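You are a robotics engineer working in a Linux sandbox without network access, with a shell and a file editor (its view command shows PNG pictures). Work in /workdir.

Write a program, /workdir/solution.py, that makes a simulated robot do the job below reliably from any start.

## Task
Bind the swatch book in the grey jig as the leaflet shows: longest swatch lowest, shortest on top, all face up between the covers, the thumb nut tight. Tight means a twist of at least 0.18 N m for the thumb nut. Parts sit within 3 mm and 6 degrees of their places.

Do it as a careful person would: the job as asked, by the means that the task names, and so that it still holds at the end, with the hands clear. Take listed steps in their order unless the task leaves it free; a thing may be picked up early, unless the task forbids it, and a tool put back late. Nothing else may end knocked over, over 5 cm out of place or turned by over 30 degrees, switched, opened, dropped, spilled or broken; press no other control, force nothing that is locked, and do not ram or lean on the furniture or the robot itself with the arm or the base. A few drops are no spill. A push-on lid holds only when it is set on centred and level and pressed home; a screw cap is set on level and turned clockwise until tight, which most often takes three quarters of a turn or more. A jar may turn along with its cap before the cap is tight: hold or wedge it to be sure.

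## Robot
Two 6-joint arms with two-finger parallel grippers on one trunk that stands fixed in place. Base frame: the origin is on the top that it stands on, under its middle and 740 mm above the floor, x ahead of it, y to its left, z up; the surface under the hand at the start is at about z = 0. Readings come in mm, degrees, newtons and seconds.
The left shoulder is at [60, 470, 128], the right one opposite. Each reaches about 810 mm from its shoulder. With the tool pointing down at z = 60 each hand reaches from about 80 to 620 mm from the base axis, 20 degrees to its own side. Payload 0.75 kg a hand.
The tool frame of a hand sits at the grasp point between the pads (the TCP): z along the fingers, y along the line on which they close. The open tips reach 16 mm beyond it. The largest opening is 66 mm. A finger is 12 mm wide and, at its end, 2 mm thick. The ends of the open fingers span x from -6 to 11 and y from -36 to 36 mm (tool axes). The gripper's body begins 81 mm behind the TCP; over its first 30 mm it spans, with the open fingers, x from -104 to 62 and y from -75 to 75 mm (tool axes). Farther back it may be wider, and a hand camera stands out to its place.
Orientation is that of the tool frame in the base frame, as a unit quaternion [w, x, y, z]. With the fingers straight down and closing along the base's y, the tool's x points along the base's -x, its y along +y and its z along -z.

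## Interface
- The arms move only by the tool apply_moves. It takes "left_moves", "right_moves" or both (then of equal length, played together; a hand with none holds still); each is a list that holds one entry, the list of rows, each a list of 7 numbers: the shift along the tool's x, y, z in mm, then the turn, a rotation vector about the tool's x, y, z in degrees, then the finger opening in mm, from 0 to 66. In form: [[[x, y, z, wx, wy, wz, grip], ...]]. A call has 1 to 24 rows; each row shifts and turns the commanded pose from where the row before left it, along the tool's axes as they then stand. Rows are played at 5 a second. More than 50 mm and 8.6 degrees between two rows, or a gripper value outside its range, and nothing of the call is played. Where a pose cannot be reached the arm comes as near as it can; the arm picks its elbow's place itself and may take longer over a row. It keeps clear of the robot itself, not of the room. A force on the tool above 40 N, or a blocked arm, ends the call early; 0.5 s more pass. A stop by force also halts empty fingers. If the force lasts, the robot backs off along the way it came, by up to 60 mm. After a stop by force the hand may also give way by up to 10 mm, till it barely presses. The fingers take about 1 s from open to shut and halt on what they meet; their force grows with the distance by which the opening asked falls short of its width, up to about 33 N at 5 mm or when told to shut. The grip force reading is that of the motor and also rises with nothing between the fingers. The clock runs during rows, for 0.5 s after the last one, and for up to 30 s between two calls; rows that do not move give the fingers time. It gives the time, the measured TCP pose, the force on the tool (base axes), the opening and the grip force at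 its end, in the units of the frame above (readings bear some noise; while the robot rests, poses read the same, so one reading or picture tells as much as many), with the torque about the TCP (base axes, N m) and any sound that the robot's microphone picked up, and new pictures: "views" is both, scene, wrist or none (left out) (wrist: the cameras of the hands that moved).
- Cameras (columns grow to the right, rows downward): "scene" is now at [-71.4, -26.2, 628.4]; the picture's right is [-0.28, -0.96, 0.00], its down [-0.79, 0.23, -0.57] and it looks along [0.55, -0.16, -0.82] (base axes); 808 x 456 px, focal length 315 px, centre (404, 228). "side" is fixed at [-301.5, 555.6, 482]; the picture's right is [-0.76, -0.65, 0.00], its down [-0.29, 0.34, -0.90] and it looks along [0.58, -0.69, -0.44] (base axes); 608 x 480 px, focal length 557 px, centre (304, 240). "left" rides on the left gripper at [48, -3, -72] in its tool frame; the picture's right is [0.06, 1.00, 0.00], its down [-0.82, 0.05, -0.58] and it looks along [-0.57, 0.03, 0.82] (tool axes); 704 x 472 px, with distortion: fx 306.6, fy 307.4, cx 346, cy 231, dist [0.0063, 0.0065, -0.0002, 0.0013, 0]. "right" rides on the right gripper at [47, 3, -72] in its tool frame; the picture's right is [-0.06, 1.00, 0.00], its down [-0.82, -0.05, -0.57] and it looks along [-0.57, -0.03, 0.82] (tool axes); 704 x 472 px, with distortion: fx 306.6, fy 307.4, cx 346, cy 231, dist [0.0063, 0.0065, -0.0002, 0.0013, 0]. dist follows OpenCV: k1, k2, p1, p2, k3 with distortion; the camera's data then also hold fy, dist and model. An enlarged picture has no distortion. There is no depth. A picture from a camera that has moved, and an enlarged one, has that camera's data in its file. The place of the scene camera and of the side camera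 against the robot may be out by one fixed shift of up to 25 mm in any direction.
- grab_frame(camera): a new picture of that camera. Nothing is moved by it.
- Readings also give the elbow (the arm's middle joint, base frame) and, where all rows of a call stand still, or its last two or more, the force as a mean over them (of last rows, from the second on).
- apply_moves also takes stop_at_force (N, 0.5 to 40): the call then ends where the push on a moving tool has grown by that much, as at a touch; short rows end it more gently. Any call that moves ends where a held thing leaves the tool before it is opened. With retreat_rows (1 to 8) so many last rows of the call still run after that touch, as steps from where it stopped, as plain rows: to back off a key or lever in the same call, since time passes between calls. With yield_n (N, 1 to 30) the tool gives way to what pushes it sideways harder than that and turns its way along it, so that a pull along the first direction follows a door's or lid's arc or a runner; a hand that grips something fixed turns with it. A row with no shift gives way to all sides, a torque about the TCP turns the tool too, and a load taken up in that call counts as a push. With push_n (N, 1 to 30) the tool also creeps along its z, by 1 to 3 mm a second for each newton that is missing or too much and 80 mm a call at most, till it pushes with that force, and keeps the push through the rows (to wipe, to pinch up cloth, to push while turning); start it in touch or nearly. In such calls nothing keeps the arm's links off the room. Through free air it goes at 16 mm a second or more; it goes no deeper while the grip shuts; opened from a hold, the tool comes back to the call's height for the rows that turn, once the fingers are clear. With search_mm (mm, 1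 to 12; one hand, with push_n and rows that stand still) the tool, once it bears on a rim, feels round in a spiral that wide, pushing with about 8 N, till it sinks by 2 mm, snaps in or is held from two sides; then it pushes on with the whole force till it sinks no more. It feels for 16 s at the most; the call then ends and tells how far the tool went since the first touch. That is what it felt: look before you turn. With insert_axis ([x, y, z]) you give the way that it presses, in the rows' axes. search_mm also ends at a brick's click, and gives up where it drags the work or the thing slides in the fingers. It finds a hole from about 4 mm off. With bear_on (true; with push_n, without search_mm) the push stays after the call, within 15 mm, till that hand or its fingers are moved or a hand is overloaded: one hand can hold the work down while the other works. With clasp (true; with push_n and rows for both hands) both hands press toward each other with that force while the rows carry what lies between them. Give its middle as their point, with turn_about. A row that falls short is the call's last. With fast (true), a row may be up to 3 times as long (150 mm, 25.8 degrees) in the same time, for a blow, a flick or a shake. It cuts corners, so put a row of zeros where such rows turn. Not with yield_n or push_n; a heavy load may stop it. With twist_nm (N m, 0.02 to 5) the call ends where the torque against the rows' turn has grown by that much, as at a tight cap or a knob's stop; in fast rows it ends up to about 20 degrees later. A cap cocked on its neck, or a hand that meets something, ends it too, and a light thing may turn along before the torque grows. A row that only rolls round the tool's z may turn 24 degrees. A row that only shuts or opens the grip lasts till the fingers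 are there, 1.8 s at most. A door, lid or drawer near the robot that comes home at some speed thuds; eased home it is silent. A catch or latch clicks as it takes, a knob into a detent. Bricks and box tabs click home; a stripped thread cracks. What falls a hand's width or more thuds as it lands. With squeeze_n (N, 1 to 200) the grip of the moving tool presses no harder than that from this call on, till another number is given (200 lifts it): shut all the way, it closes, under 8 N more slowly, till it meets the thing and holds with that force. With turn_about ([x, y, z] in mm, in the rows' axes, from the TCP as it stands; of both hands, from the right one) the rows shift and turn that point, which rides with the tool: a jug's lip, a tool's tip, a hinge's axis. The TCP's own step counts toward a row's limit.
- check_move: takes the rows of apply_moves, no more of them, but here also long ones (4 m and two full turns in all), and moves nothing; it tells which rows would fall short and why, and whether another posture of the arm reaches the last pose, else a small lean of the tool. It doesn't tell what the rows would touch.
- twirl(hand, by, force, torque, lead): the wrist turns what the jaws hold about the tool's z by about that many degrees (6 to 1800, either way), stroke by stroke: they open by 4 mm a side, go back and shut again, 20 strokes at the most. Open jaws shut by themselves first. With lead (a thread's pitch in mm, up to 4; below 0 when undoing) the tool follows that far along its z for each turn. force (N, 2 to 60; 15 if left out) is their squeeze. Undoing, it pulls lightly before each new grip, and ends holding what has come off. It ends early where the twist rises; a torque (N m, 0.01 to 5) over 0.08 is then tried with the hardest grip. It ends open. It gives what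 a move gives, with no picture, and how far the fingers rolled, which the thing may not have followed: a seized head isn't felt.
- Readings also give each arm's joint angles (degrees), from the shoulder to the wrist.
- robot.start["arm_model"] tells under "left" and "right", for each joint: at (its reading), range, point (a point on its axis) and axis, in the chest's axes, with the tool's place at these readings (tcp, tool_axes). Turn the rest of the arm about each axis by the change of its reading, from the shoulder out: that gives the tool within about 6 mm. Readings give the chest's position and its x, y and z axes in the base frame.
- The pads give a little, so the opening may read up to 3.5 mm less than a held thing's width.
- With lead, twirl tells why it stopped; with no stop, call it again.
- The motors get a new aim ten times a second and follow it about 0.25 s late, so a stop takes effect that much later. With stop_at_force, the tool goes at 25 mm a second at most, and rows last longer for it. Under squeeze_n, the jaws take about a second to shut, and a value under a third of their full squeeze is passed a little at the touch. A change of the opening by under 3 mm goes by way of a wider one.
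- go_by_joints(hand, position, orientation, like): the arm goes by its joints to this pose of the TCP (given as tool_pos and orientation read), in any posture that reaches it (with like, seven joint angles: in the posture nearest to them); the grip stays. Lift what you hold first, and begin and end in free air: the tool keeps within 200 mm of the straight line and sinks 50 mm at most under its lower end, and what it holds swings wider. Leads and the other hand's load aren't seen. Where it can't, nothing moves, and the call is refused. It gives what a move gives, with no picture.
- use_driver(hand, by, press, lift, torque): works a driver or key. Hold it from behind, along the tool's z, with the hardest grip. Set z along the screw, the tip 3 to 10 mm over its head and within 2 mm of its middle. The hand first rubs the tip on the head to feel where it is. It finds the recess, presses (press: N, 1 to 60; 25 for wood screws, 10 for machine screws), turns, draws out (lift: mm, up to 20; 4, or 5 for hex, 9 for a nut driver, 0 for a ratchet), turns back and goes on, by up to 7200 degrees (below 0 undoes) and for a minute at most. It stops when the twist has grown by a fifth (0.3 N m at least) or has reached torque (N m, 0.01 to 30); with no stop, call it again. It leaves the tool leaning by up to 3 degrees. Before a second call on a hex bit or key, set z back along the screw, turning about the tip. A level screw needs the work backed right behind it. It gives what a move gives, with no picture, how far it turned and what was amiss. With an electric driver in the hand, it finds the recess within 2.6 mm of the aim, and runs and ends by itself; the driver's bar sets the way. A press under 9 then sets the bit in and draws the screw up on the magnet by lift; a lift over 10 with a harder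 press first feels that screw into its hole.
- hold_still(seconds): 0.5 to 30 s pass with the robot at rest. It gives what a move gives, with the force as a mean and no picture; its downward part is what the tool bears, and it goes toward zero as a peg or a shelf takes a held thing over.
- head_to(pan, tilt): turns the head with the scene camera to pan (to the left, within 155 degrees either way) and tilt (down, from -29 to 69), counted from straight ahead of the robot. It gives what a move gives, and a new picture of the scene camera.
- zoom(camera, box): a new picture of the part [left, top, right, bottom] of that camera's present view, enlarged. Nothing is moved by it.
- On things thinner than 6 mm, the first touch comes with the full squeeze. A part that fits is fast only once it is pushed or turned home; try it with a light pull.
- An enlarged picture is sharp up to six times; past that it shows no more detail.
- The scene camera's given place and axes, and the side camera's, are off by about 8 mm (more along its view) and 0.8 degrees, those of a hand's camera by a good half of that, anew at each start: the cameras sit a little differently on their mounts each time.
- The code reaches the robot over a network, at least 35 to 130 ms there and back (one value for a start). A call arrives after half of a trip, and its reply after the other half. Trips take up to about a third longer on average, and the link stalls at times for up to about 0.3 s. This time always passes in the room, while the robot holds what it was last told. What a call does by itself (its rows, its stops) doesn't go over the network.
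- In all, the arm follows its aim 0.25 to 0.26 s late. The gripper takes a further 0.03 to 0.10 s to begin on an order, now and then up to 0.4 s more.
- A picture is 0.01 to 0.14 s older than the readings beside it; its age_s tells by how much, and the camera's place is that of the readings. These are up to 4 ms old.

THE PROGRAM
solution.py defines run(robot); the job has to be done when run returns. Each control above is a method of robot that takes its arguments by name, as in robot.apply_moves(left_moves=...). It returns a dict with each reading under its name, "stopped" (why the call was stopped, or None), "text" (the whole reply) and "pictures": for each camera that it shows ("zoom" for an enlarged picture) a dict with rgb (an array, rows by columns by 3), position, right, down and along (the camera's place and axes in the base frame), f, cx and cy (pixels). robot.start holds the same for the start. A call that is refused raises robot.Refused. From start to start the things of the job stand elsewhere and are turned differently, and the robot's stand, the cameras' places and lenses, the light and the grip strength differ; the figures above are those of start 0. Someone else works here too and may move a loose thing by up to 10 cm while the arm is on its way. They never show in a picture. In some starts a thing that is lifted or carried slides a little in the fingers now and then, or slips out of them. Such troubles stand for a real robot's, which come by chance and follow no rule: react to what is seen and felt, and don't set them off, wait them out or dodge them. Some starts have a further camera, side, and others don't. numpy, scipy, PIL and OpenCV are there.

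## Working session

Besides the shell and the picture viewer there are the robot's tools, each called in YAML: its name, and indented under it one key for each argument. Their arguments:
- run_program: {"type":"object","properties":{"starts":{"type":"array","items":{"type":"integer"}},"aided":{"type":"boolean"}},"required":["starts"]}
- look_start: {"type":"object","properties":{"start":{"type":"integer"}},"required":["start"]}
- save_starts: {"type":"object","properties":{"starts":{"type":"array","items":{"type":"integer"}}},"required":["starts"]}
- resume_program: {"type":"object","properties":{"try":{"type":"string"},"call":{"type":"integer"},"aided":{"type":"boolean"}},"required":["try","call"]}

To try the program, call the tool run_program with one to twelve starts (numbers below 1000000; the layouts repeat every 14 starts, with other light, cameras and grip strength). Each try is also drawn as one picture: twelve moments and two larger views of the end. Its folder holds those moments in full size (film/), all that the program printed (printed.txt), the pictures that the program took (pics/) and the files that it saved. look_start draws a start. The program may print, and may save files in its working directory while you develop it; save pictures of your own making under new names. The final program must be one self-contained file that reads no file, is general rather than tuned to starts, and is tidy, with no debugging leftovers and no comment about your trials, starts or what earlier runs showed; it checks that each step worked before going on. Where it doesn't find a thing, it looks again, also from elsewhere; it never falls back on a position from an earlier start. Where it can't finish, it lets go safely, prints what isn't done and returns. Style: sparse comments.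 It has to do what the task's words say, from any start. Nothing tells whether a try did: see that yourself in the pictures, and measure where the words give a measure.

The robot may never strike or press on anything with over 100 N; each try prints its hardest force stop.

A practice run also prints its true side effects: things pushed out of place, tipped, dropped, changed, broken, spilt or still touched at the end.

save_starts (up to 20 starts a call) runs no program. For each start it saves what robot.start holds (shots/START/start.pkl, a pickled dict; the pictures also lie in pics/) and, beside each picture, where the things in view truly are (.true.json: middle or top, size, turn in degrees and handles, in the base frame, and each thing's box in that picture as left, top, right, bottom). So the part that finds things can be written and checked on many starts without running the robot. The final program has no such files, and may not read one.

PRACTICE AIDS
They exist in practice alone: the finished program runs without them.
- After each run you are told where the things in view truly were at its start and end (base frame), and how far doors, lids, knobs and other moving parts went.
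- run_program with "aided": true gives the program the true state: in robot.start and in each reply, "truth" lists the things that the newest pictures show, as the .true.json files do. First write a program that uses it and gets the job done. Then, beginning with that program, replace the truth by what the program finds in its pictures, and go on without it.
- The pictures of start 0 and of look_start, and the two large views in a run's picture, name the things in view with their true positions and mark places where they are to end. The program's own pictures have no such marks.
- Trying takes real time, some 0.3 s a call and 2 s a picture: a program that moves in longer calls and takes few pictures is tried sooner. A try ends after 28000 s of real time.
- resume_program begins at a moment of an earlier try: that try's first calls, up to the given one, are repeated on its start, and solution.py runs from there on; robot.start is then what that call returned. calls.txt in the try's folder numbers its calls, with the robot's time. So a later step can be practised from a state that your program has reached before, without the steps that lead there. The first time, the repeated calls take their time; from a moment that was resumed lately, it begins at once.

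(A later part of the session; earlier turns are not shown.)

View /workdir/runs/046_start9/film.png

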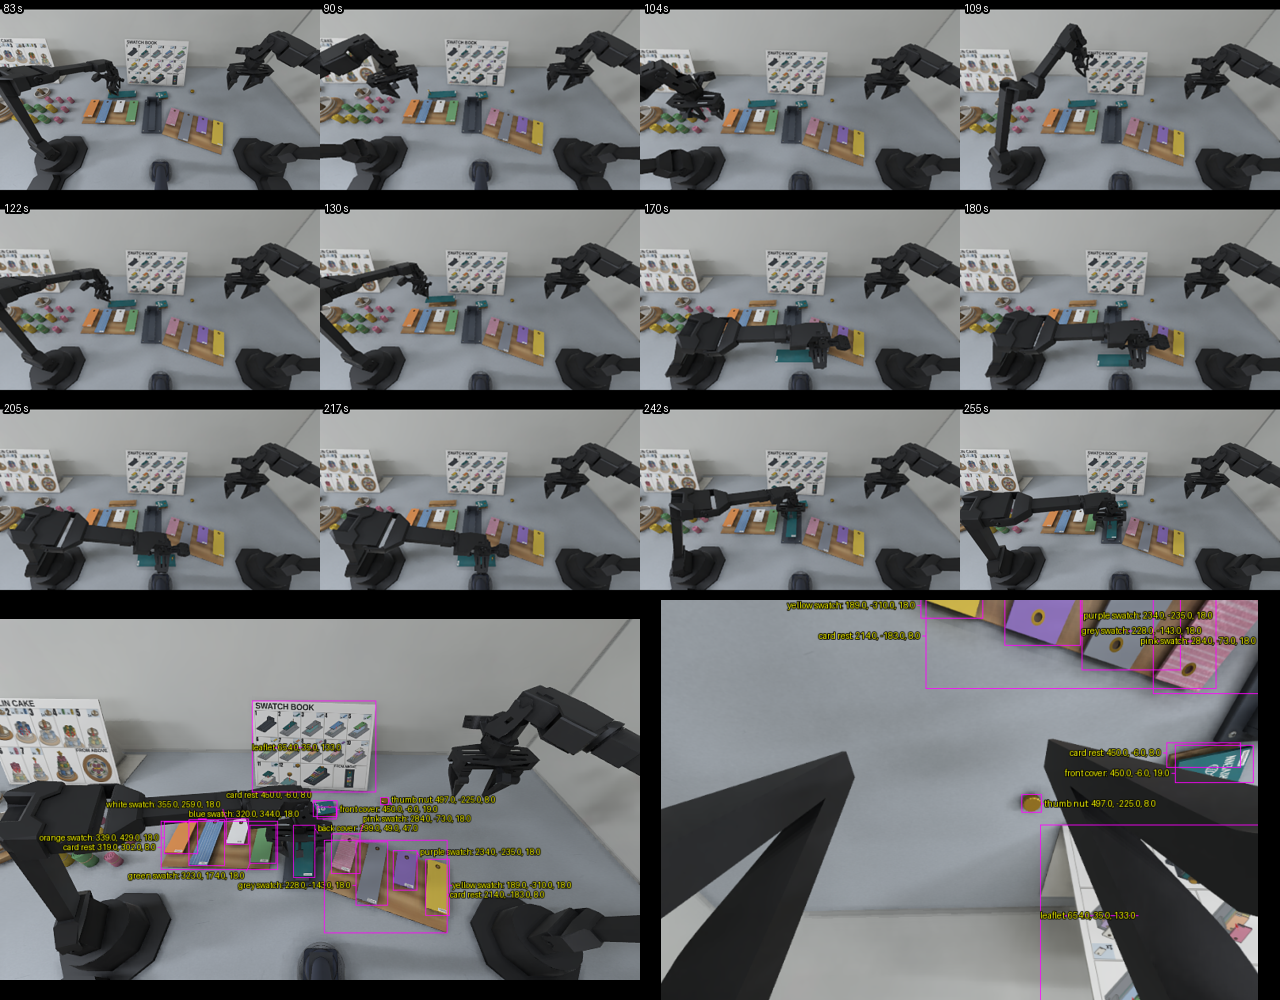

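```bash
cd /workdir/dev; ls; wc -l src/*; cat src/a_geom.py src/b_vision.py src/c_things.py
```

```text
S.py
after.py
ba0.py
base0.py
build.py
dbg.py
drop.py
drop2.py
e1.py
e10.py
e11.py
e12.py
e13.py
e14.py
e15.py
e16.py
e2.py
e3.py
e4.py
e5.py
e6.py
e7.py
e8.py
e9.py
ed.py
expA.py
expB.py
fing.py
h.py
kin0.py
mk.py
mont.py
plans.py
rep.py
src
src_028
src_029
src_032
src_037
src_039
src_042
t1.py
t10.py
t11.py
t12.py
t13.py
t14.py
t15.py
t16.py
t17.py
t18.py
t19.py
t2.py
t20.py
t21.py
t22.py
t23.py
t24.py
t25.py
t26.py
t27.py
t28.py
t29.py
t3.py
t30.py
t31.py
t32.py
t33.py
t34.py
t35.py
t36.py
t37.py
t38.py
t39.py
t4.py
t40.py
t41.py
t42.py
t43.py
t44.py
t45.py
t46.py
t47.py
t48.py
t49.py
t5.py
t50.py
t51.py
t52.py
t53.py
t54.py
t55.py
t6.py
t7.py
t8.py
t9.py
v.py
vis0.py
z.py
   73 src/a_geom.py
  205 src/b_vision.py
  202 src/c_things.py
  208 src/d_arm.py
  137 src/e_survey.py
  155 src/f_hand.py
  470 src/g_job.py
 1450 total
"""Binds the swatch book: back cover into the jig, swatches from the longest up, front cover, thumb nut."""
import copy
from contextlib import suppress
from itertools import product

import cv2
import numpy as np
from scipy.optimize import linear_sum_assignment
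from scipy.spatial.transform import Rotation


class Trouble(Exception):
    """A step that did not work out."""


# Poses are 4x4 matrices, lengths are in mm and angles in degrees.

def frame(R=np.eye(3), p=(0, 0, 0)):
    T = np.eye(4)
    T[:3, :3], T[:3, 3] = R, p
    return T


def turn(vector):
    return Rotation.from_rotvec(np.asarray(vector, float), degrees=True).as_matrix()


def twist(step):
    return frame(turn(step[3:]), step[:3])


def untwist(T):
    return np.r_[T[:3, 3], Rotation.from_matrix(T[:3, :3]).as_rotvec(degrees=True)]


def shift(x=0, y=0, z=0, yaw=0):
    return twist([x, y, z, 0, 0, yaw])


def inv(T):
    return frame(T[:3, :3].T, -T[:3, :3].T @ T[:3, 3])


def act(T, points):
    return np.asarray(points, float) @ T[:3, :3].T + T[:3, 3]


def norm(v):
    return np.linalg.norm(v, axis=-1)


def unit(v):
    return v / np.maximum(norm(v), 1e-9)[..., None]


def square(M):
    u, _, vt = np.linalg.svd(M)
    return u @ vt


def yaw_of(T):
    return np.degrees(np.arctan2(T[1, 0], T[0, 0]))


def tilt_of(T):
    return np.degrees(np.arccos(np.clip(T[2, 2], -1, 1)))


def levelled(T):
    return frame(turn(unit(np.cross(T[:3, 2], [0, 0, 1])) * tilt_of(T)) @ T[:3, :3], T[:3, 3])


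DOWN = frame(np.diag([-1.0, 1.0, -1.0]))


class Shot:
    """A picture, its camera, and the pixels that are known to show something in the way."""

    def __init__(self, picture, pose=None):
        axes = np.column_stack([picture['right'], picture['down'], picture['along']])
        self.pose = frame(square(axes), picture['position']) if pose is None else pose
        self.rgb = picture['rgb'].astype(np.float32)
        self.f = np.array([picture['f'], picture.get('fy', picture['f'])])
        self.centre = np.array([picture['cx'], picture['cy']]) - 0.5
        self.dist = picture.get('dist', [0] * 5)
        self.clear = np.zeros(self.rgb.shape[:2], np.uint8)
        self.clear[3:-3, 3:-3] = 1
        self.foreign = None

    def project(self, points):
        """Pixels of points given in the camera's frame."""
        depth = np.maximum(points[..., 2], 1e-2)
        x, y = np.clip(points[..., 0] / depth, -4, 4), np.clip(points[..., 1] / depth, -4, 4)
        k1, k2, p1, p2, _ = self.dist
        r2 = x * x + y * y
        k = 1 + r2 * (k1 + r2 * k2)
        return np.stack([x * k + 2 * p1 * x * y + p2 * (r2 + 2 * x * x),
                         y * k + 2 * p2 * x * y + p1 * (r2 + 2 * y * y)], -1) * self.f + self.centre

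    def pixels(self, T, points):
        return self.project(act(inv(self.pose) @ T, points))

    def hide(self, T, points, margin=3):
        hull = cv2.convexHull(np.round(self.pixels(T, points)).astype(np.int32))
        cv2.fillConvexPoly(self.clear, hull, 0)
        cv2.polylines(self.clear, [hull], True, 0, 2 * margin + 1)

    def shows(self, uv):
        return sample(self.clear, uv, cv2.INTER_NEAREST) > 0

    def colour(self, T, points):
        uv = self.pixels(T, points)
        uv = uv[self.shows(uv)]
        return np.median(sample(self.rgb, uv), axis=0) if len(uv) else np.zeros(3)

    def vivid(self):
        """A copy in which hue counts for much more than brightness, so that shadows fade."""
        shot, grey = copy.copy(self), self.rgb.mean(2, keepdims=True)
        shot.rgb = 100 + 0.3 * grey + 3 * cv2.GaussianBlur(self.rgb - grey, (0, 0), 0.7)
        return shot

    def keyed(self, T, points, shades=()):
        """A copy that rates each pixel from 0 to 1 by how foreign it is to the colours common at these points."""
        shot, uv = copy.copy(self), self.pixels(T, points)
        uv = uv[self.shows(uv)]
        if len(uv) > 50:
            smooth = cv2.GaussianBlur(self.rgb, (0, 0), 0.8)
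            cv2.setRNGSeed(0)
            _, labels, centres = cv2.kmeans(sample(smooth, uv), 10, None, (cv2.TERM_CRITERIA_MAX_ITER, 12, 0), 1,
                                            cv2.KMEANS_PP_CENTERS)
            common = centres[np.bincount(labels[:, 0], minlength=10) > 0.025 * len(uv)]
            common = [*common, *(shade * min(common, key=norm) for shade in shades)]
            apart = np.min([((smooth - c) ** 2).sum(2) - 0.75 * ((smooth - c) @ unit(c)) ** 2 for c in common], axis=0)
            shot.foreign = (apart / (apart + 15 ** 2)).astype(np.float32)
        return shot


def sample(image, uv, method=cv2.INTER_LINEAR):
    grid = uv.reshape(len(uv), -1, 2).astype(np.float32)
    return cv2.remap(image, grid, None, method).reshape(uv.shape[:-1] + image.shape[2:])


# A shape maps the eye's place to points on its outline, their tangents and the part each belongs to.
# Outlines run anticlockwise round the material.

def trace(corners, spacing):
    """Evenly spaced points and tangents along a polyline."""
    corners = np.asarray(corners, float)
    legs = np.diff(corners, axis=0)
    marks = np.r_[0, np.cumsum(norm(legs))]
    count = max(int(marks[-1] / spacing), 1)
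    run = (np.arange(count) + 0.5) * marks[-1] / count
    leg = np.searchsorted(marks, run) - 1
    return corners[leg] + unit(legs[leg]) * (run - marks[leg])[:, None], unit(legs[leg])


def block(xs, ys, zs):
    return np.array([[x, y, z] for x in xs for y in ys for z in zs], float)


def circle(radius, z, count=32):
    angle = np.arange(count) * 2 * np.pi / count
    return np.c_[radius * np.cos(angle), radius * np.sin(angle), np.full(count, z)]


def silhouette(solids, eye, spacing):
    """The outline of a union of convex solids seen from above."""
    def flat(points):
        return ((points[:, :2] - eye[:2]) / np.maximum(eye[2] - points[:, 2:], 1)).astype(np.float32)

    hulls = [s[cv2.convexHull(flat(s), returnPoints=False)[:, 0]] for s in solids]
    pieces = []
    for index, hull in enumerate(hulls):
        points, tangents = trace(np.vstack([hull, hull[:1]]), spacing)
        free = np.ones(len(points), bool)
        for other in hulls[:index] + hulls[index + 1:]:
            free &= [cv2.pointPolygonTest(flat(other), tuple(map(float, p)), True) < -0.005 for p in flat(points)]
        pieces.append((points[free], tangents[free], np.full(free.sum(), index)))
    return tuple(np.concatenate(column) for column in zip(*pieces))


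class Outline:
    """A shape at a pose as one shot sees it, with how its edges move when the pose changes."""

    def __init__(self, shot, T, shape):
        self.to_camera = inv(shot.pose) @ T
        self.points, tangents, self.parts = shape(inv(self.to_camera)[:3, 3])
        self.uv = shot.pixels(T, self.points)
        self.along = unit(shot.pixels(T, self.points + 0.1 * tangents) - self.uv)
        self.out = np.c_[-self.along[:, 1], self.along[:, 0]]
        self.scale = shot.f[0] / np.maximum(act(self.to_camera, self.points)[:, 2], 20)
        self.slopes = np.stack([((shot.pixels(T @ twist(0.05 * e), self.points) - self.uv) * self.out).sum(1) / 0.05
                                for e in np.eye(6)], 1)
        self.seen = shot.shows(self.uv)


def contrast(inside, outside, seen):
    """How well an outline parts one even colour from its surroundings."""
    if inside.ndim == 2:
        return outside - inside
    own = ((inside * seen[..., None]).sum(1, keepdims=True) / (seen.sum(1)[:, None, None] + 1e-3)).astype(np.float32)
    near, far = norm(inside - own), norm(outside - own)
    return far / (far + 20) - near / (near + 20)


def crispness(inside, outside, seen):
    """How sharply the colour changes across an outline. Brightness counts little, so shadows do not."""
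    change = norm((inside - outside) @ np.float32([[0.35, 1, 0], [0.35, -1, 1], [0.35, 0, -1]]))
    return change / (change + 25)


def search(shot, T, shape, spread, gaps=(5, 4, 3, 2, 1.4, 1), count=2500, rate=contrast, pinned=False):
    """Evolves poses round T toward the best rated one, comparing the picture at ever smaller gaps from the outline.
    If pinned, the height varies along the line of sight, so that the origin keeps its place in the picture."""
    rng, spread = np.random.default_rng(0), np.array(spread, float) + 1e-3
    outline, eye, basis = Outline(shot, T, shape), act(inv(T), shot.pose[:3, 3]), np.eye(6)
    basis[2, :2] = pinned * eye[:2] / eye[2]
    rows = outline.slopes[outline.seen] @ basis.T / outline.scale[outline.seen, None]
    if len(rows) < 10:
        return T
    steps = rng.normal(size=(2 * count, 6)) * spread
    for gap in gaps:
        image = cv2.GaussianBlur(shot.rgb if shot.foreign is None else shot.foreign, (0, 0),
                                 0.35 * gap * np.median(outline.scale[outline.seen]))
        turned = np.einsum('hij,pj->hpi', turn(steps[:, 3:]), outline.points, optimize=True) + (steps @ basis)[:, None, :3]
        uv, reach = shot.project(act(outline.to_camera, turned)), outline.out * (gap * outline.scale)[:, None]
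        seen = shot.shows(uv - reach) & shot.shows(uv + reach)
        rating = rate(sample(image, uv - reach), sample(image, uv + reach), seen)
        merit = (rating * seen).sum(1) / (seen.sum(1) + 0.15 * seen.shape[1])
        best = steps[np.argsort(0.004 * ((steps / spread) ** 2).sum(1) - merit)[:50]]
        scatter = np.linalg.inv(rows.T @ rows / len(rows) / (0.25 * gap) ** 2 + np.diag(4 / spread ** 2))
        steps = np.vstack([best, best[rng.integers(50, size=count)] + rng.multivariate_normal([0] * 6, scatter, count)])
    return T @ twist(best[0] @ basis)


def edge_offsets(shot, outline, reach):
    """How far outward the picture's edge lies from each outline point, in pixels, and whether there is one."""
    across = np.arange(-reach - 3, reach + 3.1, 0.5)
    line = outline.uv[:, None] + across[:, None] * outline.out[:, None]
    colours = np.mean([sample(shot.rgb, line + k * outline.along[:, None]) for k in (-1.5, -0.5, 0.5, 1.5)], axis=0)
    strength = np.zeros(colours.shape[:2])
    strength[:, 2:-2] = norm(colours[:, 4:] + colours[:, 3:-1] - colours[:, 1:-3] - colours[:, :-4]) / 2
    peak = (strength >= np.roll(strength, 1, 1)) & (strength > np.roll(strength, -1, 1)) & (np.abs(across) <= reach)
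    rank = peak * np.sqrt(strength) * np.exp(-0.5 * (across / reach) ** 2)
    if shot.foreign is not None:
        foreign = sample(shot.foreign, line)
        rank[:, 5:-5] *= 0.1 + np.maximum(foreign[:, 10:] - foreign[:, :-10], 0)
    rows, at = np.arange(len(line)), np.clip(rank.argmax(1), 1, len(across) - 2)
    before, top, after = (strength[rows, at + k] for k in (-1, 0, 1))
    offsets = across[at] + 0.25 * (before - after) / np.minimum(before - 2 * top + after, -1e-6)
    return offsets, peak[rows, at] & (top > 7) & shot.shows(line[rows, at])


class Fit:
    """The pose that lays a shape's outline on the picture's edges, staying within about spread of a guess."""

    def __init__(self, shot, guess, shape, spread, start=None):
        stiffness = np.diag(1 / (np.array(spread, float) + 1e-3) ** 2)
        self.shot, self.pose = shot, guess if start is None else start
        for reach in (5, 3, 2) if shot.foreign is None else (9, 5, 3, 2):
            self.outline = outline = Outline(shot, self.pose, shape)
            offsets, found = edge_offsets(shot, outline, reach)
            J, drift, step = outline.slopes, untwist(inv(guess) @ self.pose), np.zeros(6)
            for cut in np.geomspace(reach + 1, 1.2, 6):
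                weight = found * np.clip(1 - ((offsets - J @ step) / cut) ** 2, 0, 1) ** 2
                step = np.linalg.solve(J.T @ (weight[:, None] * J) + stiffness,
                                       J.T @ (weight * offsets) - stiffness @ drift)
            self.pose = self.pose @ twist(step)
        self.offsets, self.hits = offsets - J @ step, weight > 0.1

    def support(self, *parts):
        """The share of the outline in view that has an edge under it."""
        chosen = self.outline.seen & (np.isin(self.outline.parts, parts) if parts else True)
        return (self.hits & chosen).sum() / max(chosen.sum(), 5)


def locate(shot, guess, shape, spread, **options):
    return Fit(shot, guess, shape, spread, search(shot, guess, shape, spread, **options))


# Cards have their origin on the top face at the hole or post, with x toward that end.
# The jig has its origin on the table under the post's place, the nut at the middle of its top.
HALF_WIDTH, HEAD, EYELET = 27.0, 15.5, 6.45
RAIL_TOP, WALL_TOP, POST_FOOT, POST_TOP, FINGER_TIP = 20.0, 62.9, 25.0, 75.0, 15.7
SIDES, HEAD_END, TAIL_END, RING = range(4)
BY_POST = 75  # the slide that stands for holding the back cover by its post

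JIG = [block((-189.3, 39.4), (-54.6, 54.6), (1.3, 10)), block((-10.5, 23.9), (-35.6, 35.6), (10, WALL_TOP))]
TIPS = np.array([[7.9, 0, FINGER_TIP], [-1.6, 0, FINGER_TIP]])
POST = np.vstack([circle(3, POST_FOOT - POST_TOP), circle(3, -1.3), circle(1.8, 0)])


class Card:
    widths, close_up, eyelet, heel, shades = [2 * HALF_WIDTH], False, True, -47, ()

    def __init__(self, name, length, thickness, bite):
        self.name, self.length, self.thickness, self.bite = name, length, thickness, bite
        self.slides = [slide for slide in (0, 25, 45, -35, -70) if self.heel + slide > HEAD - length + 10]
        self.solid = block((HEAD - length, HEAD), (-HALF_WIDTH, HALF_WIDTH), (-thickness, 0))
        self.middle = shift(HEAD - length / 2)
        self.lookout = shift(HEAD - length + 22, 0, 110) @ DOWN
        face = block(np.arange(HEAD - length + 14, HEAD - 6, 1.3), np.arange(-21, 21.1, 1.1), [0])
        self.face = face[(np.abs(face[:, 1]) > 11) | (face[:, 0] < -12)]

    def shape(self, eye):
        points, tangents, _ = silhouette([self.solid], eye, 3)
        if eye[2] < 165:  # from close by, a visible cut face makes a double edge
            points, tangents = points[points[:, 2] > -0.1], tangents[points[:, 2] > -0.1]
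        off_label = (points[:, 0] > HEAD - self.length + 12) | (points[:, 1] > 7) | (self.thickness > 4)
        points, tangents = points[off_label], tangents[off_label]
        parts = np.where(np.abs(tangents[:, 0]) > 0.5, SIDES, np.where(points[:, 0] > 0, HEAD_END, TAIL_END))
        if not self.eyelet:
            return points, tangents, parts
        ring = circle(EYELET, 0, 28)
        return (np.vstack([points, ring]), np.vstack([tangents, np.cross(unit(ring), [0, 0, 1])]),
                np.r_[parts, [RING] * len(ring)])

    def onto_eyelet(self, shot, guess, reach):
        """Slides a guess over its plane to where an even ring stands out from even surroundings."""
        spots = block(*[np.arange(-reach, reach + 1)] * 2, [0])
        ring, rim = (shot.pixels(guess, spots[:, None] + circle(radius, 0, 16)) for radius in (5, 9))
        seen, ring, rim = shot.shows(rim).all(1), sample(shot.rgb, ring), sample(shot.rgb, rim)
        merit = seen * norm(ring.mean(1) - rim.mean(1)) / (norm(ring.std(1)) + norm(rim.std(1)) + 20)
        return guess @ shift(*spots[np.argmax(merit / (1 + (norm(spots) / 35) ** 4))])

    def match(self, shot, guess, spread):
        """The card's own colours tell its edges from its stripes and from edges behind it."""
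        start, near, pinned = guess, np.minimum(spread, [6, 4, 8, 4, 5, 3]), self.eyelet and spread[0] > 3
        if pinned:
            start, near[:2] = self.onto_eyelet(shot, guess, 12 + 1.5 * spread[0]), 0.7
        if max(spread) > 6:
            start = search(shot, start, self.shape, [*near[:2], *spread[2:]] if pinned else spread, (5, 4, 3, 2), pinned=pinned)
        shot = shot.keyed(start, self.face, self.shades)
        start = search(shot, start, self.shape, near, (3, 2, 1.4, 1), 1200, pinned=pinned)
        return Fit(shot, guess, self.shape, spread, start)

    def find(self, shot, guess, spread):
        fits = [self.match(shot, guess, spread)]
        if self.marked(fits[0]) < 0.8:  # a shadow can pass for the card's edge
            fit = self.match(shot.vivid(), guess, spread)
            fits.append(Fit(shot, guess, self.shape, spread, fit.pose) if self.eyelet else fit)
        return max(fits, key=self.merit)

    def merit(self, fit):
        return (fit.support(SIDES) + 2 * self.marked(fit)) / 3

    def marked(self, fit):
        return fit.support(RING)

    def shown_by(self, fit):
        return fit.support(SIDES) > 0.45 and self.marked(fit) > 0.62

    def labelled(self, shot, pose):
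        """How much paler the tail is on the label's side than on the other."""
        tail = block(HEAD - self.length + np.arange(-12, 24), [*range(-19, -3), *range(8, 24)], [0])
        pale = np.log(sample(shot.rgb, shot.pixels(pose, tail)).min(1) + 10).reshape(-1, 2, 16)
        return np.convolve(np.percentile(pale[:, 0], 70, axis=1) - pale[:, 1].max(1), np.ones(5) / 5).max()

    def is_whole_in(self, fit):
        """Whether the card's colour runs right to the tail, on one side of the label at least."""
        shot = fit.shot.keyed(fit.pose, self.face)
        corners = [block(HEAD - self.length + np.arange(2, 9), side * np.arange(6, 23), [0]) for side in (1, -1)]
        return min(np.median(sample(shot.foreign, shot.pixels(fit.pose, c))) for c in corners) < 0.55

    def grasp(self, pitch=0, slide=0, below=None):
        """The tool's pose on the card: by its long edges and, unless slid along, just behind the jig's walls.
        Where there is room, the tips reach below the card by its bite."""
        heel = shift(self.heel + slide, 0, -self.thickness - (self.bite if below is None else below))
        return heel @ twist([0, 0, 0, 0, -pitch, 0]) @ DOWN @ shift(*-TIPS[int(pitch < 0)])


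class BackCover(Card):
    """It has the post in place of an eyelet, so it is known by its ends, its colour and its label."""

    widths, eyelet, heel, shades = [2 * HALF_WIDTH, 6], False, -65, (0.75, 0.55)

    def __init__(self):
        super().__init__('back cover', 186, 5, 3.5)
        self.slides.append(BY_POST)

    def grasp(self, pitch=0, slide=0, below=None):
        return shift(0, 0, 22 + FINGER_TIP) @ DOWN if slide == BY_POST else super().grasp(pitch, slide, below)

    def marked(self, fit):
        sides = (fit.shot.colour(fit.pose, block(range(-150, -14, 2), side * np.arange(20, 25), [0])) for side in (1, -1))
        return all(red < 0.75 * min(green, blue) for red, green, blue in sides) * max(map(fit.support, (HEAD_END, TAIL_END)))

    def is_whole_in(self, fit):
        turned = fit.pose @ self.middle @ shift(yaw=180) @ inv(self.middle)
        return super().is_whole_in(fit) and self.labelled(fit.shot, turned) < self.labelled(fit.shot, fit.pose) + 0.3


class Nut:
    name, length, widths, thickness, bite, close_up = 'thumb nut', 26.0, [26.0], 15.0, 0, True
    slides = [0, 45, -45, 90]
    solid = np.vstack([circle(13.5, -thickness), circle(13.5, 0)])
    middle, lookout = shift(), shift(-25, 0, 90) @ DOWN

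    def rim(self, eye, radius=13, z=-1.5):
        return circle(radius, z, 80), np.cross([0, 0, 1], circle(1, 0, 80)), np.zeros(80, int)

    def shape(self, eye):
        """The flat top, and round it the foot of the chamfer with its 18 flutes."""
        corners = circle(1, 0, 36) * np.tile([13.5, 12.55], 18)[:, None] - [0, 0, 1.5]
        points, tangents = trace(np.vstack([corners, corners[:1]]), 0.8)
        return tuple(map(np.concatenate, zip(self.rim(eye, 11.5, 0), (points, tangents, [1] * len(points)))))

    def find(self, shot, guess, spread):
        start = search(shot, guess, self.rim, [*spread[:3], 0, 0, 0], gaps=(4, 3, 2, 1.4)) if spread[1] > 3 else guess
        spread = [*np.clip(spread[:3], [1, 0.7, 2], [3, 2, 6]), 0, 0, 7]
        start = search(shot, start, self.shape, spread, gaps=(0.8, 0.5, 0.3, 0.2), rate=crispness)
        fit = Fit(shot, start, self.shape, [0.3, 0.3, 1, 0, 0, 2])
        fit.pose = frame(guess[:3, :3], fit.pose[:3, 3])
        return fit

    def merit(self, fit):
        return min(2 * fit.support(1), 1)

    def shown_by(self, fit):
        return fit.support(1) > 0.45

    def grasp(self, pitch=0, slide=0, below=0):
        """The tool's pose on the nut's axis, slid round it, with the tips high enough to pass over the jig's walls."""
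        return shift(yaw=slide) @ shift(0.8, 0, 5.5 - below - self.thickness + FINGER_TIP) @ DOWN


BACK, FRONT, NUT = BackCover(), Card('front cover', 78, 5, 1.5), Nut()
CARDS = [BACK, *(Card('%d mm swatch' % length, length, 4, 2.5) for length in range(176, 91, -12)), FRONT]
TOPS = RAIL_TOP + np.cumsum([card.thickness + 0.17 for card in CARDS])


def over(jig, pose):
    x, y, _ = (inv(jig) @ pose)[:3, 3]
    return -190 < x < 50 and abs(y) < 45


def stair_shape(layer):
    """The sides of a card in the jig as far as it juts out from under the next, and the lowest card's tail."""
    tail, covered = HEAD - CARDS[layer].length, HEAD - CARDS[layer + 1].length - 1
    corners = [(covered, HALF_WIDTH), (tail, HALF_WIDTH), (tail, -HALF_WIDTH), (covered, -HALF_WIDTH)]
    points, tangents = trace([[*corner, TOPS[layer]] for corner in corners], 0.7)
    side = np.abs(tangents[:, 0]) > 0.5
    keep = side | ((layer == 0) & (points[:, 1] > 7))
    return lambda eye: (points[keep], tangents[keep], np.where(side, SIDES, TAIL_END)[keep])


def jig_shape(eye):
    return silhouette(JIG, eye, 3.5)


def tip_shape(eye):
    points, tangents, parts = silhouette([POST], eye, 0.5)
    return tuple(column[points[:, 2] > -10] for column in (points, tangents, parts))


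def finger_corners(opening, side):
    """From the back edge of a finger round its tip to its front edge, in the tool's frame."""
    corners = np.array([[14.1, 15.7, -14], [7.9, 3.5, 15.7], [7.9, 0.1, 15.7], [-1.6, 0.1, 15.7], [-18.1, 4.7, -30]])
    return (corners + [0, opening / 2, 0]) * [1, side, 1]


def fouls(jig, tool):
    """Whether the open hand at this pose would touch the jig's walls."""
    edge = [[7.9, 36.5, FINGER_TIP], [14.1, 48.7, -14], [22, 67, -48], [62, 75, -81], [62, 0, -81], [68, 0, -55]]
    points = trace(edge, 4)[0]
    points = act(inv(jig) @ tool, np.vstack([points, points * [1, -1, 1]]))
    return np.all((points > JIG[1].min(0) - 4) & (points < JIG[1].max(0) + 4), axis=1).any()


def finger_shape(opening):
    traced = [trace(finger_corners(opening, side)[::-side], 1.2) for side in (1, -1)]
    points, tangents = (np.vstack(column) for column in zip(*traced))
    return lambda eye: (points, tangents, (points[:, 1] > 0).astype(int))


def hide_fingers(shot, tool, opening):
    for side in (1, -1):
        corners = finger_corners(opening, side)
        beyond = [[22, side * (opening / 2 + 34), -48], [-31, side * (opening / 2 + 7), -66], [0, side * 110, -66]]
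        shot.hide(tool, np.vstack([corners, beyond]), int(shot.f[0] / 90))
```

```bash
cd /workdir/dev; cat src/d_arm.py src/e_survey.py
```

```text
class Arm:
    """Brings the read tool pose onto a target by feeding each joint's lag forward."""

    JOINTS = [0, 1, 3, 4, 5, 6]

    def __init__(self, robot, name):
        self.robot, self.name = robot, name
        self.side = 1 if name == 'left' else -1
        model, chest = robot.start['arm_model'][name], np.array(robot.start['chest position'])
        self.zero, self.limits, points, axes = (np.array(model[k], float)[self.JOINTS]
                                                for k in ('at', 'range', 'point', 'axis'))
        self.points, self.axes = points + chest, unit(axes)
        self.home = frame(square(np.array(model['tool_axes']).T), model['tcp'] + chest)
        self.lean = np.eye(3)
        self.take(robot.start)
        self.grip = 66
        self.resume()

    def take(self, reply):
        w, x, y, z = reply[self.name + '_orientation']
        self.read = frame(Rotation.from_quat([x, y, z, w]).as_matrix(), reply[self.name + '_tool_pos'])
        self.q = self.solve(self.read, np.array(reply[self.name + '_joint angles'])[self.JOINTS])
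        self.width = reply[self.name + '_width']
        self.reply = reply

    @property
    def pose(self):
        """The read pose, with the tilt of the hand as its camera last showed it."""
        return frame(self.lean @ self.read[:3, :3], self.read[:3, 3])

    def chain(self, q):
        T, axes, points = np.eye(4), [], []
        for axis, point, R in zip(self.axes, self.points, turn(self.axes * (q - self.zero)[:, None])):
            axes.append(T[:3, :3] @ axis)
            points.append(act(T, point))
            T = T @ frame(R, point - R @ point)
        T = T @ self.home
        return T, np.c_[np.radians(np.cross(axes, T[:3, 3] - np.array(points))), axes].T

    def solve(self, target, q):
        for _ in range(40):
            T, J = self.chain(q)
            error = np.r_[target[:3, 3] - T[:3, 3], untwist(target @ inv(T))[3:]]
            if np.abs(error).max() < 1e-3:
                break
            step = np.linalg.solve(J.T @ J + 1e-3 * np.eye(6), J.T @ error)
            q = q + step * min(1, 15 / np.abs(step).max())
            q[2] = max(q[2], self.limits[2, 0])
        return q

    def joints_for(self, target, q=None, margin=2):
        """Joint angles for a target, or None if it is out of reach."""
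        target = frame(self.lean.T @ target[:3, :3], target[:3, 3])
        q = self.solve(target, self.q if q is None else q)
        near = np.abs(untwist(inv(target) @ self.chain(q)[0])).max() < 0.1
        return q if near and np.all(q > self.limits[:, 0] + margin) and np.all(q < self.limits[:, 1] - margin) else None

    def posture(self, target):
        """Joint angles for a target from any side, with the elbow up."""
        away = target[:2, 3] - self.points[0, :2]
        bearing = -self.side * np.degrees(np.arctan2(away[1], away[0]))
        roll = (bearing + self.side * yaw_of(target @ DOWN) + 180) % 360 - 180
        return self.joints_for(target, np.array([bearing, 20, 60, 0, 100, roll]), margin=5)

    def ease(self, *targets):
        """How far the elbow stays bent at the worst of the targets; 0 if one is out of reach."""
        return min(0 if q is None else q[2] for q in map(self.posture, targets))

    def within_reach(self, target):
        """The target, drawn toward the shoulder and turned toward the arm's own way as far as need be."""
        for _ in range(15):
            if self.ease(target) > 20:
                break
            target = shift(*15 * unit(self.points[0, :2] - target[:2, 3])) @ target
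            target = target @ shift(yaw=2 * np.sign(yaw_of(target @ DOWN)))
        return target

    def meets_itself(self, target):
        """Whether the robot's own body keeps the hand from a target, or would from one a little nearer."""
        target = shift(*10 * unit(self.points[0, :2] - target[:2, 3])) @ frame(self.lean.T @ target[:3, :3], target[:3, 3])
        marks = self.chain(self.aim)[0], shift(z=120) @ target, target
        rows = [[*map(float, untwist(inv(a) @ b)), 66] for a, b in zip(marks, marks[1:])]
        return "robot's body" in self.robot.check_move(**{self.name + '_moves': [rows]})['text']

    def play(self, rows, **options):
        for first in range(0, len(rows), 24):
            part = [[float(v) for v in row] for row in rows[first:first + 24]]
            self.take(self.robot.apply_moves(**{self.name + '_moves': [part]}, **options))
            if self.reply['stopped']:
                self.resume()
                return False
        return True

    def resume(self):
        """Takes the aim up again after the robot has set it itself."""
        self.aim, self.sag, self.drag = self.q.copy(), np.zeros(6), np.zeros(6)

    def rows_to(self, aim):
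        aim = np.clip(aim, self.limits[:, 0] + 0.5, self.limits[:, 1] - 0.5)
        row = untwist(inv(self.chain(self.aim)[0]) @ self.chain(aim)[0])
        pieces = int(max(norm(row[:3]) / 49, norm(row[3:]) / 8.4)) + 1
        marks = [twist(row * i / pieces) for i in range(pieces + 1)]
        self.aim = aim
        return [[*untwist(inv(a) @ b), self.grip] for a, b in zip(marks, marks[1:])]

    def friction(self, target):
        """How far each joint trails its aim while it moves; the shoulder's share grows with the reach."""
        reach = norm(target[:2, 3] - self.points[0, :2])
        return np.array([0.24, np.interp(reach, [270, 540], [0.38, 0.78]), 0.38, 0.16, 0.09, 0.18])

    def move(self, *targets, step=35, learn=True):
        """One pass along straight lines through the targets. False if it was stopped."""
        q, here, way = self.q, self.pose, []
        for target in targets:
            delta = untwist(inv(here) @ target)
            count = int(1.5 * max(norm(delta[:3]) / step, norm(delta[3:]) / 7)) + 1 + (norm(delta[:3]) > 4)
            drag = np.zeros(6)
            for share in np.sin(np.linspace(0, np.pi / 2, count + 1)[1:]):
                wanted = self.joints_for(here @ twist(delta * share), q, margin=-1)
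                if wanted is None:
                    raise Trouble('the %s hand cannot reach there' % self.name)
                moving = np.abs(wanted - q) > 0.035
                drag = np.where(moving, np.sign(wanted - q) * self.friction(target), drag)
                q = np.where(moving, wanted, q)
                way.append(q + self.sag + drag)
            here = target
        self.drag = drag
        if not self.play([row for aim in way for row in self.rows_to(aim)] + self.pause()):
            return False
        if self.miss(here) > 20:
            self.sag /= 2
        elif learn:
            self.sag += (0.8 if norm(delta[:3]) > 30 else 0.5) * np.where(drag != 0, q - self.q, 0)
        return True

    def miss(self, target):
        """How far the tool is off a target. Its height counts half, being the hardest to hold."""
        return max(norm((self.pose - target)[:3, 3] * [1, 1, 0.5]), 2 * norm(untwist(inv(target) @ self.pose)[3:]))

    def goto(self, *targets, within=2.5, step=35):
        """Moves through free air and settles on the last target."""
        for _ in range(5):
            if not self.move(*targets, step=step):
                raise Trouble('the %s hand met something: %s' % (self.name, self.reply['stopped']))
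            targets = targets[-1:]
            if self.miss(targets[0]) < within:
                break

    def sink(self, target, point=(0, 0, 0), within=0.8, press=10):
        """Comes down on a target in short steps. The heavy joints never turn back, as their friction would throw the
        hand off; the wrist keeps a point of the tool over its mark. False if something holds the hand up."""
        mark, owed, spare = act(target, point), 0, 3
        for _ in range(25):
            here = act(self.pose, point)
            (*aside, rise), yaw = mark - here, yaw_of(target @ inv(self.pose))
            spare -= rise > -1
            if rise > -1 and (max(norm(aside), 1.5 * abs(yaw)) < within or spare < 0):
                return True
            down = np.clip(-0.5 * rise, np.clip(-rise - 0.5, 0, 3), 9)
            J = self.chain(self.q)[1]
            swing = np.cross(np.radians(J[3:, 3:].T), here - self.read[:3, 3]).T + J[:3, 3:]
            change = np.linalg.solve(J, [0, 0, -down, 0, 0, 0])
            change[3:] += 0.7 * np.linalg.solve(np.vstack([swing[:2], J[5, 3:]]), [*aside, yaw])
            least = np.repeat([0.03 * down + 0.02, 0.03], 3)
            turning = (np.abs(change) > least) & (change * self.drag <= 0)
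            lag = self.aim - self.q - self.sag - self.drag
            lag[3:] = np.clip(lag[3:], -0.5, 0.5)
            self.drag = np.where(turning, 0.6 * np.sign(change) * self.friction(target), self.drag)
            if not self.play(self.rows_to(self.q + self.sag + self.drag + lag + change) + self.pause()):
                return False
            owed = max(owed + down - here[2] + act(self.pose, point)[2], 0)
            if owed > press:
                break
        self.play(self.rows_to(self.q + self.sag + self.drag) + self.pause())
        return False

    def pause(self, rows=1):
        return [[0] * 6 + [self.grip]] * rows

    def roll(self, angle, step=24, **options):
        """Turns the last joint alone, clockwise as seen from above. False if it was stopped."""
        count = int(abs(angle) / step) + 1
        self.aim[5] -= self.side * angle
        return self.play([[0, 0, 0, 0, 0, angle / count, self.grip]] * count, **options)

    def roll_left(self, way):
        """How far the last joint can still turn clockwise (1) or anticlockwise (-1)."""
        return 155 + way * self.side * self.q[5]

    def travel(self, target, within=6):
        """Rises, crosses the table and comes down on the target, rolling the wrist the way it has room for."""
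        goal = self.posture(target)
        if goal is None:
            raise Trouble('the %s hand cannot reach there' % self.name)
        height = max(self.read[2, 3], target[2, 3])
        count = int(np.abs(goal - self.q)[[0, 5]].max() / 60) + 2
        way = []
        for q in np.linspace(self.q, goal, count):
            T = self.chain(q)[0]
            way.append(frame(self.lean @ T[:3, :3], [*T[:2, 3], height]))
        way = [T for T in way if min(norm(untwist(inv(end) @ T)) for end in (self.pose, target)) > 15 and self.ease(T)]
        self.goto(*way, target, within=within)

    def set_grip(self, opening, **options):
        self.grip = opening
        self.play(self.pause(2), **options)


class Plan(Shot):
    """Scene pictures joined into one view straight down, a pixel to the millimetre at the given height."""

    NEAR, FAR, WIDE = 40, 660, 660

    def __init__(self, shots, level=RAIL_TOP):
        self.level, eye = level, shots[0].pose[:3, 3]
        x, y = np.mgrid[self.FAR:self.NEAR:-1, self.WIDE:-self.WIDE:-1]
        ground = np.stack([x, y, np.full(x.shape, level)], -1)
        total, weights = np.zeros(ground.shape), np.full(x.shape + (1,), 1e-6)
        for shot in shots:
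            uv = shot.pixels(np.eye(4), ground)
            weight = sample(cv2.distanceTransform(shot.clear, cv2.DIST_L2, 3), uv)[..., None] ** 2
            total, weights = total + weight * sample(shot.rgb, uv), weights + weight
        super().__init__({'rgb': total / weights, 'position': eye, 'f': eye[2] - level,
                          'right': [0, -1, 0], 'down': [-1, 0, 0], 'along': [0, 0, -1],
                          'cx': self.WIDE - eye[1] + 0.5, 'cy': self.FAR - eye[0] + 0.5})
        self.clear &= weights[..., 0] > 1
        self.table = np.median(self.rgb[self.clear > 0], axis=0)
        self.tint = cv2.GaussianBlur(self.rgb / self.table, (0, 0), 1)
        marks = norm(self.tint - cv2.GaussianBlur(self.tint, (0, 0), 6)) + 0.2 * norm(self.tint - 1) + self.tint.std(2)
        self.bare = np.where(self.clear, 1 - marks ** 4, 0)

    def place(self, uv, z, yaw=0):
        eye = self.pose[:3, 3]
        ray = np.array([self.FAR - uv[1], self.WIDE - uv[0], self.level]) - eye
        return shift(*(eye + ray * (eye[2] - z) / self.f[0]), yaw)

    def peaks(self, response, least, count):
        response = (response * self.clear).astype(np.float32)
        v, u = np.nonzero((response == cv2.dilate(response, np.ones((21, 21)))) & (response > least))
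        return [(u[i], v[i]) for i in np.argsort(-response[v, u])[:count]]

    def strips(self, mask, least_width, least_area, most_area, z):
        """The middle of each large patch of a mask, once for each way along it."""
        disc = cv2.getStructuringElement(cv2.MORPH_ELLIPSE, (least_width, least_width))
        mask = cv2.morphologyEx((mask * self.clear).astype(np.uint8), cv2.MORPH_CLOSE, np.ones((7, 7)))
        mask = cv2.morphologyEx(mask, cv2.MORPH_OPEN, disc)
        for contour in cv2.findContours(mask, cv2.RETR_EXTERNAL, cv2.CHAIN_APPROX_NONE)[0]:
            if least_area < cv2.contourArea(contour) < most_area:
                middle, (a, b), angle = cv2.minAreaRect(contour)
                yield [self.place(middle, z, flip - angle - 90 * (a > b)) for flip in (0, 180)]

    def find_jig(self):
        dark = (self.tint.max(2) < 0.68) & (self.tint.min(2) > 0.65 * self.tint.max(2))
        fits = [locate(self, middle @ shift(70, 0, -10), jig_shape, [12, 8, 12, 0.7, 0.7, 4])
                for ways in self.strips(dark, 61, 16000, 64000, 10) for middle in ways]
        return max((fit for fit in fits if fit.support() > 0.7), key=Fit.support, default=None)

    def find_patches(self, card, mask):
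        """Poses that lay a card on the patches of a mask, first those that put its label on something pale."""
        fits = [locate(self, middle @ inv(card.middle), card.shape, [6, 6, 3, 15, 2, 3])
                for ways in self.strips(mask, 11, 12 * card.length, 90 * card.length, self.level) for middle in ways]
        return sorted((fit.pose for fit in fits if fit.support() > 0.45), key=lambda pose: -card.labelled(self, pose))

    def find_back_cover(self):
        red, green, blue = np.moveaxis(self.tint, 2, 0)
        return self.find_patches(BACK, (red < 0.62 * np.minimum(green, blue)) & (np.abs(green - blue) < 0.25 * green))

    def card_at(self, spot):
        """Reads the outline round an eyelet. Returns its pose, its colour, and how well each card's length fits it."""
        xs, yaws, ends = np.arange(HEAD + 3, -190, -1.5), np.arange(0, 360, 2), np.arange(-21, 22, 7)
        ys = np.r_[np.outer(HALF_WIDTH + np.array([-8, -3.5, 3.5]), [1, -1]).ravel(), ends]
        origin, grid = self.place(spot, self.level), block(xs, ys, [0])
        own = self.colour(origin, np.vstack([circle(10, 0), circle(12, 0)]))
        uv = self.pixels(origin, grid @ turn(np.outer(yaws, [0, 0, -1])))
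        apart = norm(sample(self.rgb, uv) - own).reshape(len(yaws), len(xs), len(ys))
        other = apart / (apart + 25)
        sides = other[..., :6] @ [-0.5, -0.5, -0.5, -0.5, 1, 1]
        across = other[..., 6:].mean(2)
        step = across[:, 4:] - across[:, :-4]
        merit = (np.cumsum(sides[:, 2:-2] - 0.25, axis=1) + 36 * (step - step[:, :1]))[:, 45:]
        pose, lengths = origin @ shift(yaw=yaws[merit.max(1).argmax()]), HEAD - xs[47:-2]
        fits = [merit[:, np.abs(lengths - card.length) < 4.5].max() / card.length ** 0.5 for card in CARDS[1:]]
        return pose, np.log(self.colour(pose, FRONT.face) / self.table + 1e-3), np.array(fits)

    def find_cards(self):
        """What card_at reads at each eyelet, the clearest card first."""
        def around(image, inner, outer):
            radius = np.hypot(*np.mgrid[-13:14, -13:14])
            kernel = ((radius >= inner) & (radius <= outer)).astype(np.float32)
            return cv2.filter2D(image, -1, kernel / kernel.sum())

        rim = around(self.tint, 9, 12)
        unevenness = np.sqrt(np.abs(around(self.tint ** 2, 9, 12) - rim ** 2).sum(2))
        response = norm(around(self.tint, 0, 6.5) - rim) / (unevenness + 0.15)
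        found = [self.card_at(spot) for spot in self.peaks(response, 1.5, 30)]
        return sorted((card for card in found if card[2].max() > 2), key=lambda card: -card[2].max())

    def card_colours(self):
        """Tells the cards apart by their lengths while they all lie flat, and returns the colour of each."""
        found = self.find_cards()
        fits = np.reshape([fits for _, _, fits in found], (-1, len(CARDS) - 1)).T
        cards, chosen = linear_sum_assignment(fits, maximize=True)
        if len(cards) < len(fits) or fits[cards, chosen].min() < 4:
            raise Trouble('not all the cards are to be seen')
        return {card.name: found[index][1] for card, index in zip(CARDS[1:], chosen)}

    def find_card(self, card, colours):
        """Poses for the card of this one's colour. If it leans too far for its eyelet to show, its patch must do."""
        def gap(colour, name):
            return norm((colour - colours[name]) @ [[0.2, 1, 0], [0.2, -1, 1], [0.2, 0, -1]])

        poses = [pose for pose, colour, _ in self.find_cards()
                 if gap(colour, card.name) <= min(0.2, *(gap(colour, name) for name in colours))]
        patches = (gap(np.log(self.tint + 1e-3), card.name) < 0.2) & (self.tint.std(2) > 0.08)
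        return poses[:1] or self.find_patches(card, patches)

    def find_nuts(self):
        """Places of round brass things, the likeliest first."""
        brass = np.clip(brassiness(self.tint), 0, 0.75).astype(np.float32)
        radius = np.hypot(*np.mgrid[-26:27, -26:27])
        core, rim = radius < 12, (radius > 21) & (radius < 26)
        response = cv2.filter2D(brass, -1, core / core.sum() - rim / rim.sum())
        return [self.place(uv, NUT.thickness / 2) @ shift(z=NUT.thickness / 2) for uv in self.peaks(response, 0.35, 3)]

    def bare_spots(self, part):
        """Places on the table with room for a part and the fingers beside it, the barest and most central first."""
        middles, spots = block(range(85, 481, 15), range(-450, 451, 15), [0]), []
        for yaw in range(-90, 91, 10):
            along, across, _ = act(shift(yaw=-yaw), block(*[range(-120, 121)] * 2, [0])).T.reshape(3, 241, 241)
            area = (np.abs(along) < part.length / 2 + 15) & (np.abs(across) < 45)
            share = cv2.filter2D(self.bare, -1, area / area.sum(), borderType=cv2.BORDER_CONSTANT)
            clutter = np.abs(1 - sample(share, self.pixels(np.eye(4), middles))) ** 0.25
            spots += [(c + abs(y) / 8000, x, y, yaw) for c, (x, y, _) in zip(clutter, middles) if c < 0.2]
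        return [shift(x, y, part.thickness, yaw) @ inv(part.middle) for _, x, y, yaw in sorted(spots)]

    def way_out(self, card, pose):
        """How far to draw a card along its length to bring most of it onto bare table."""
        return max((80, 120, -120), key=lambda by: (sample(self.bare, self.pixels(pose @ shift(by), card.face)) > 0.999).mean())


def brassiness(tint):
    red, green, blue = np.moveaxis(tint, -1, 0)
    return (np.minimum(red, 1.3 * green) - blue) / (np.maximum(red, green) + 0.05)
```

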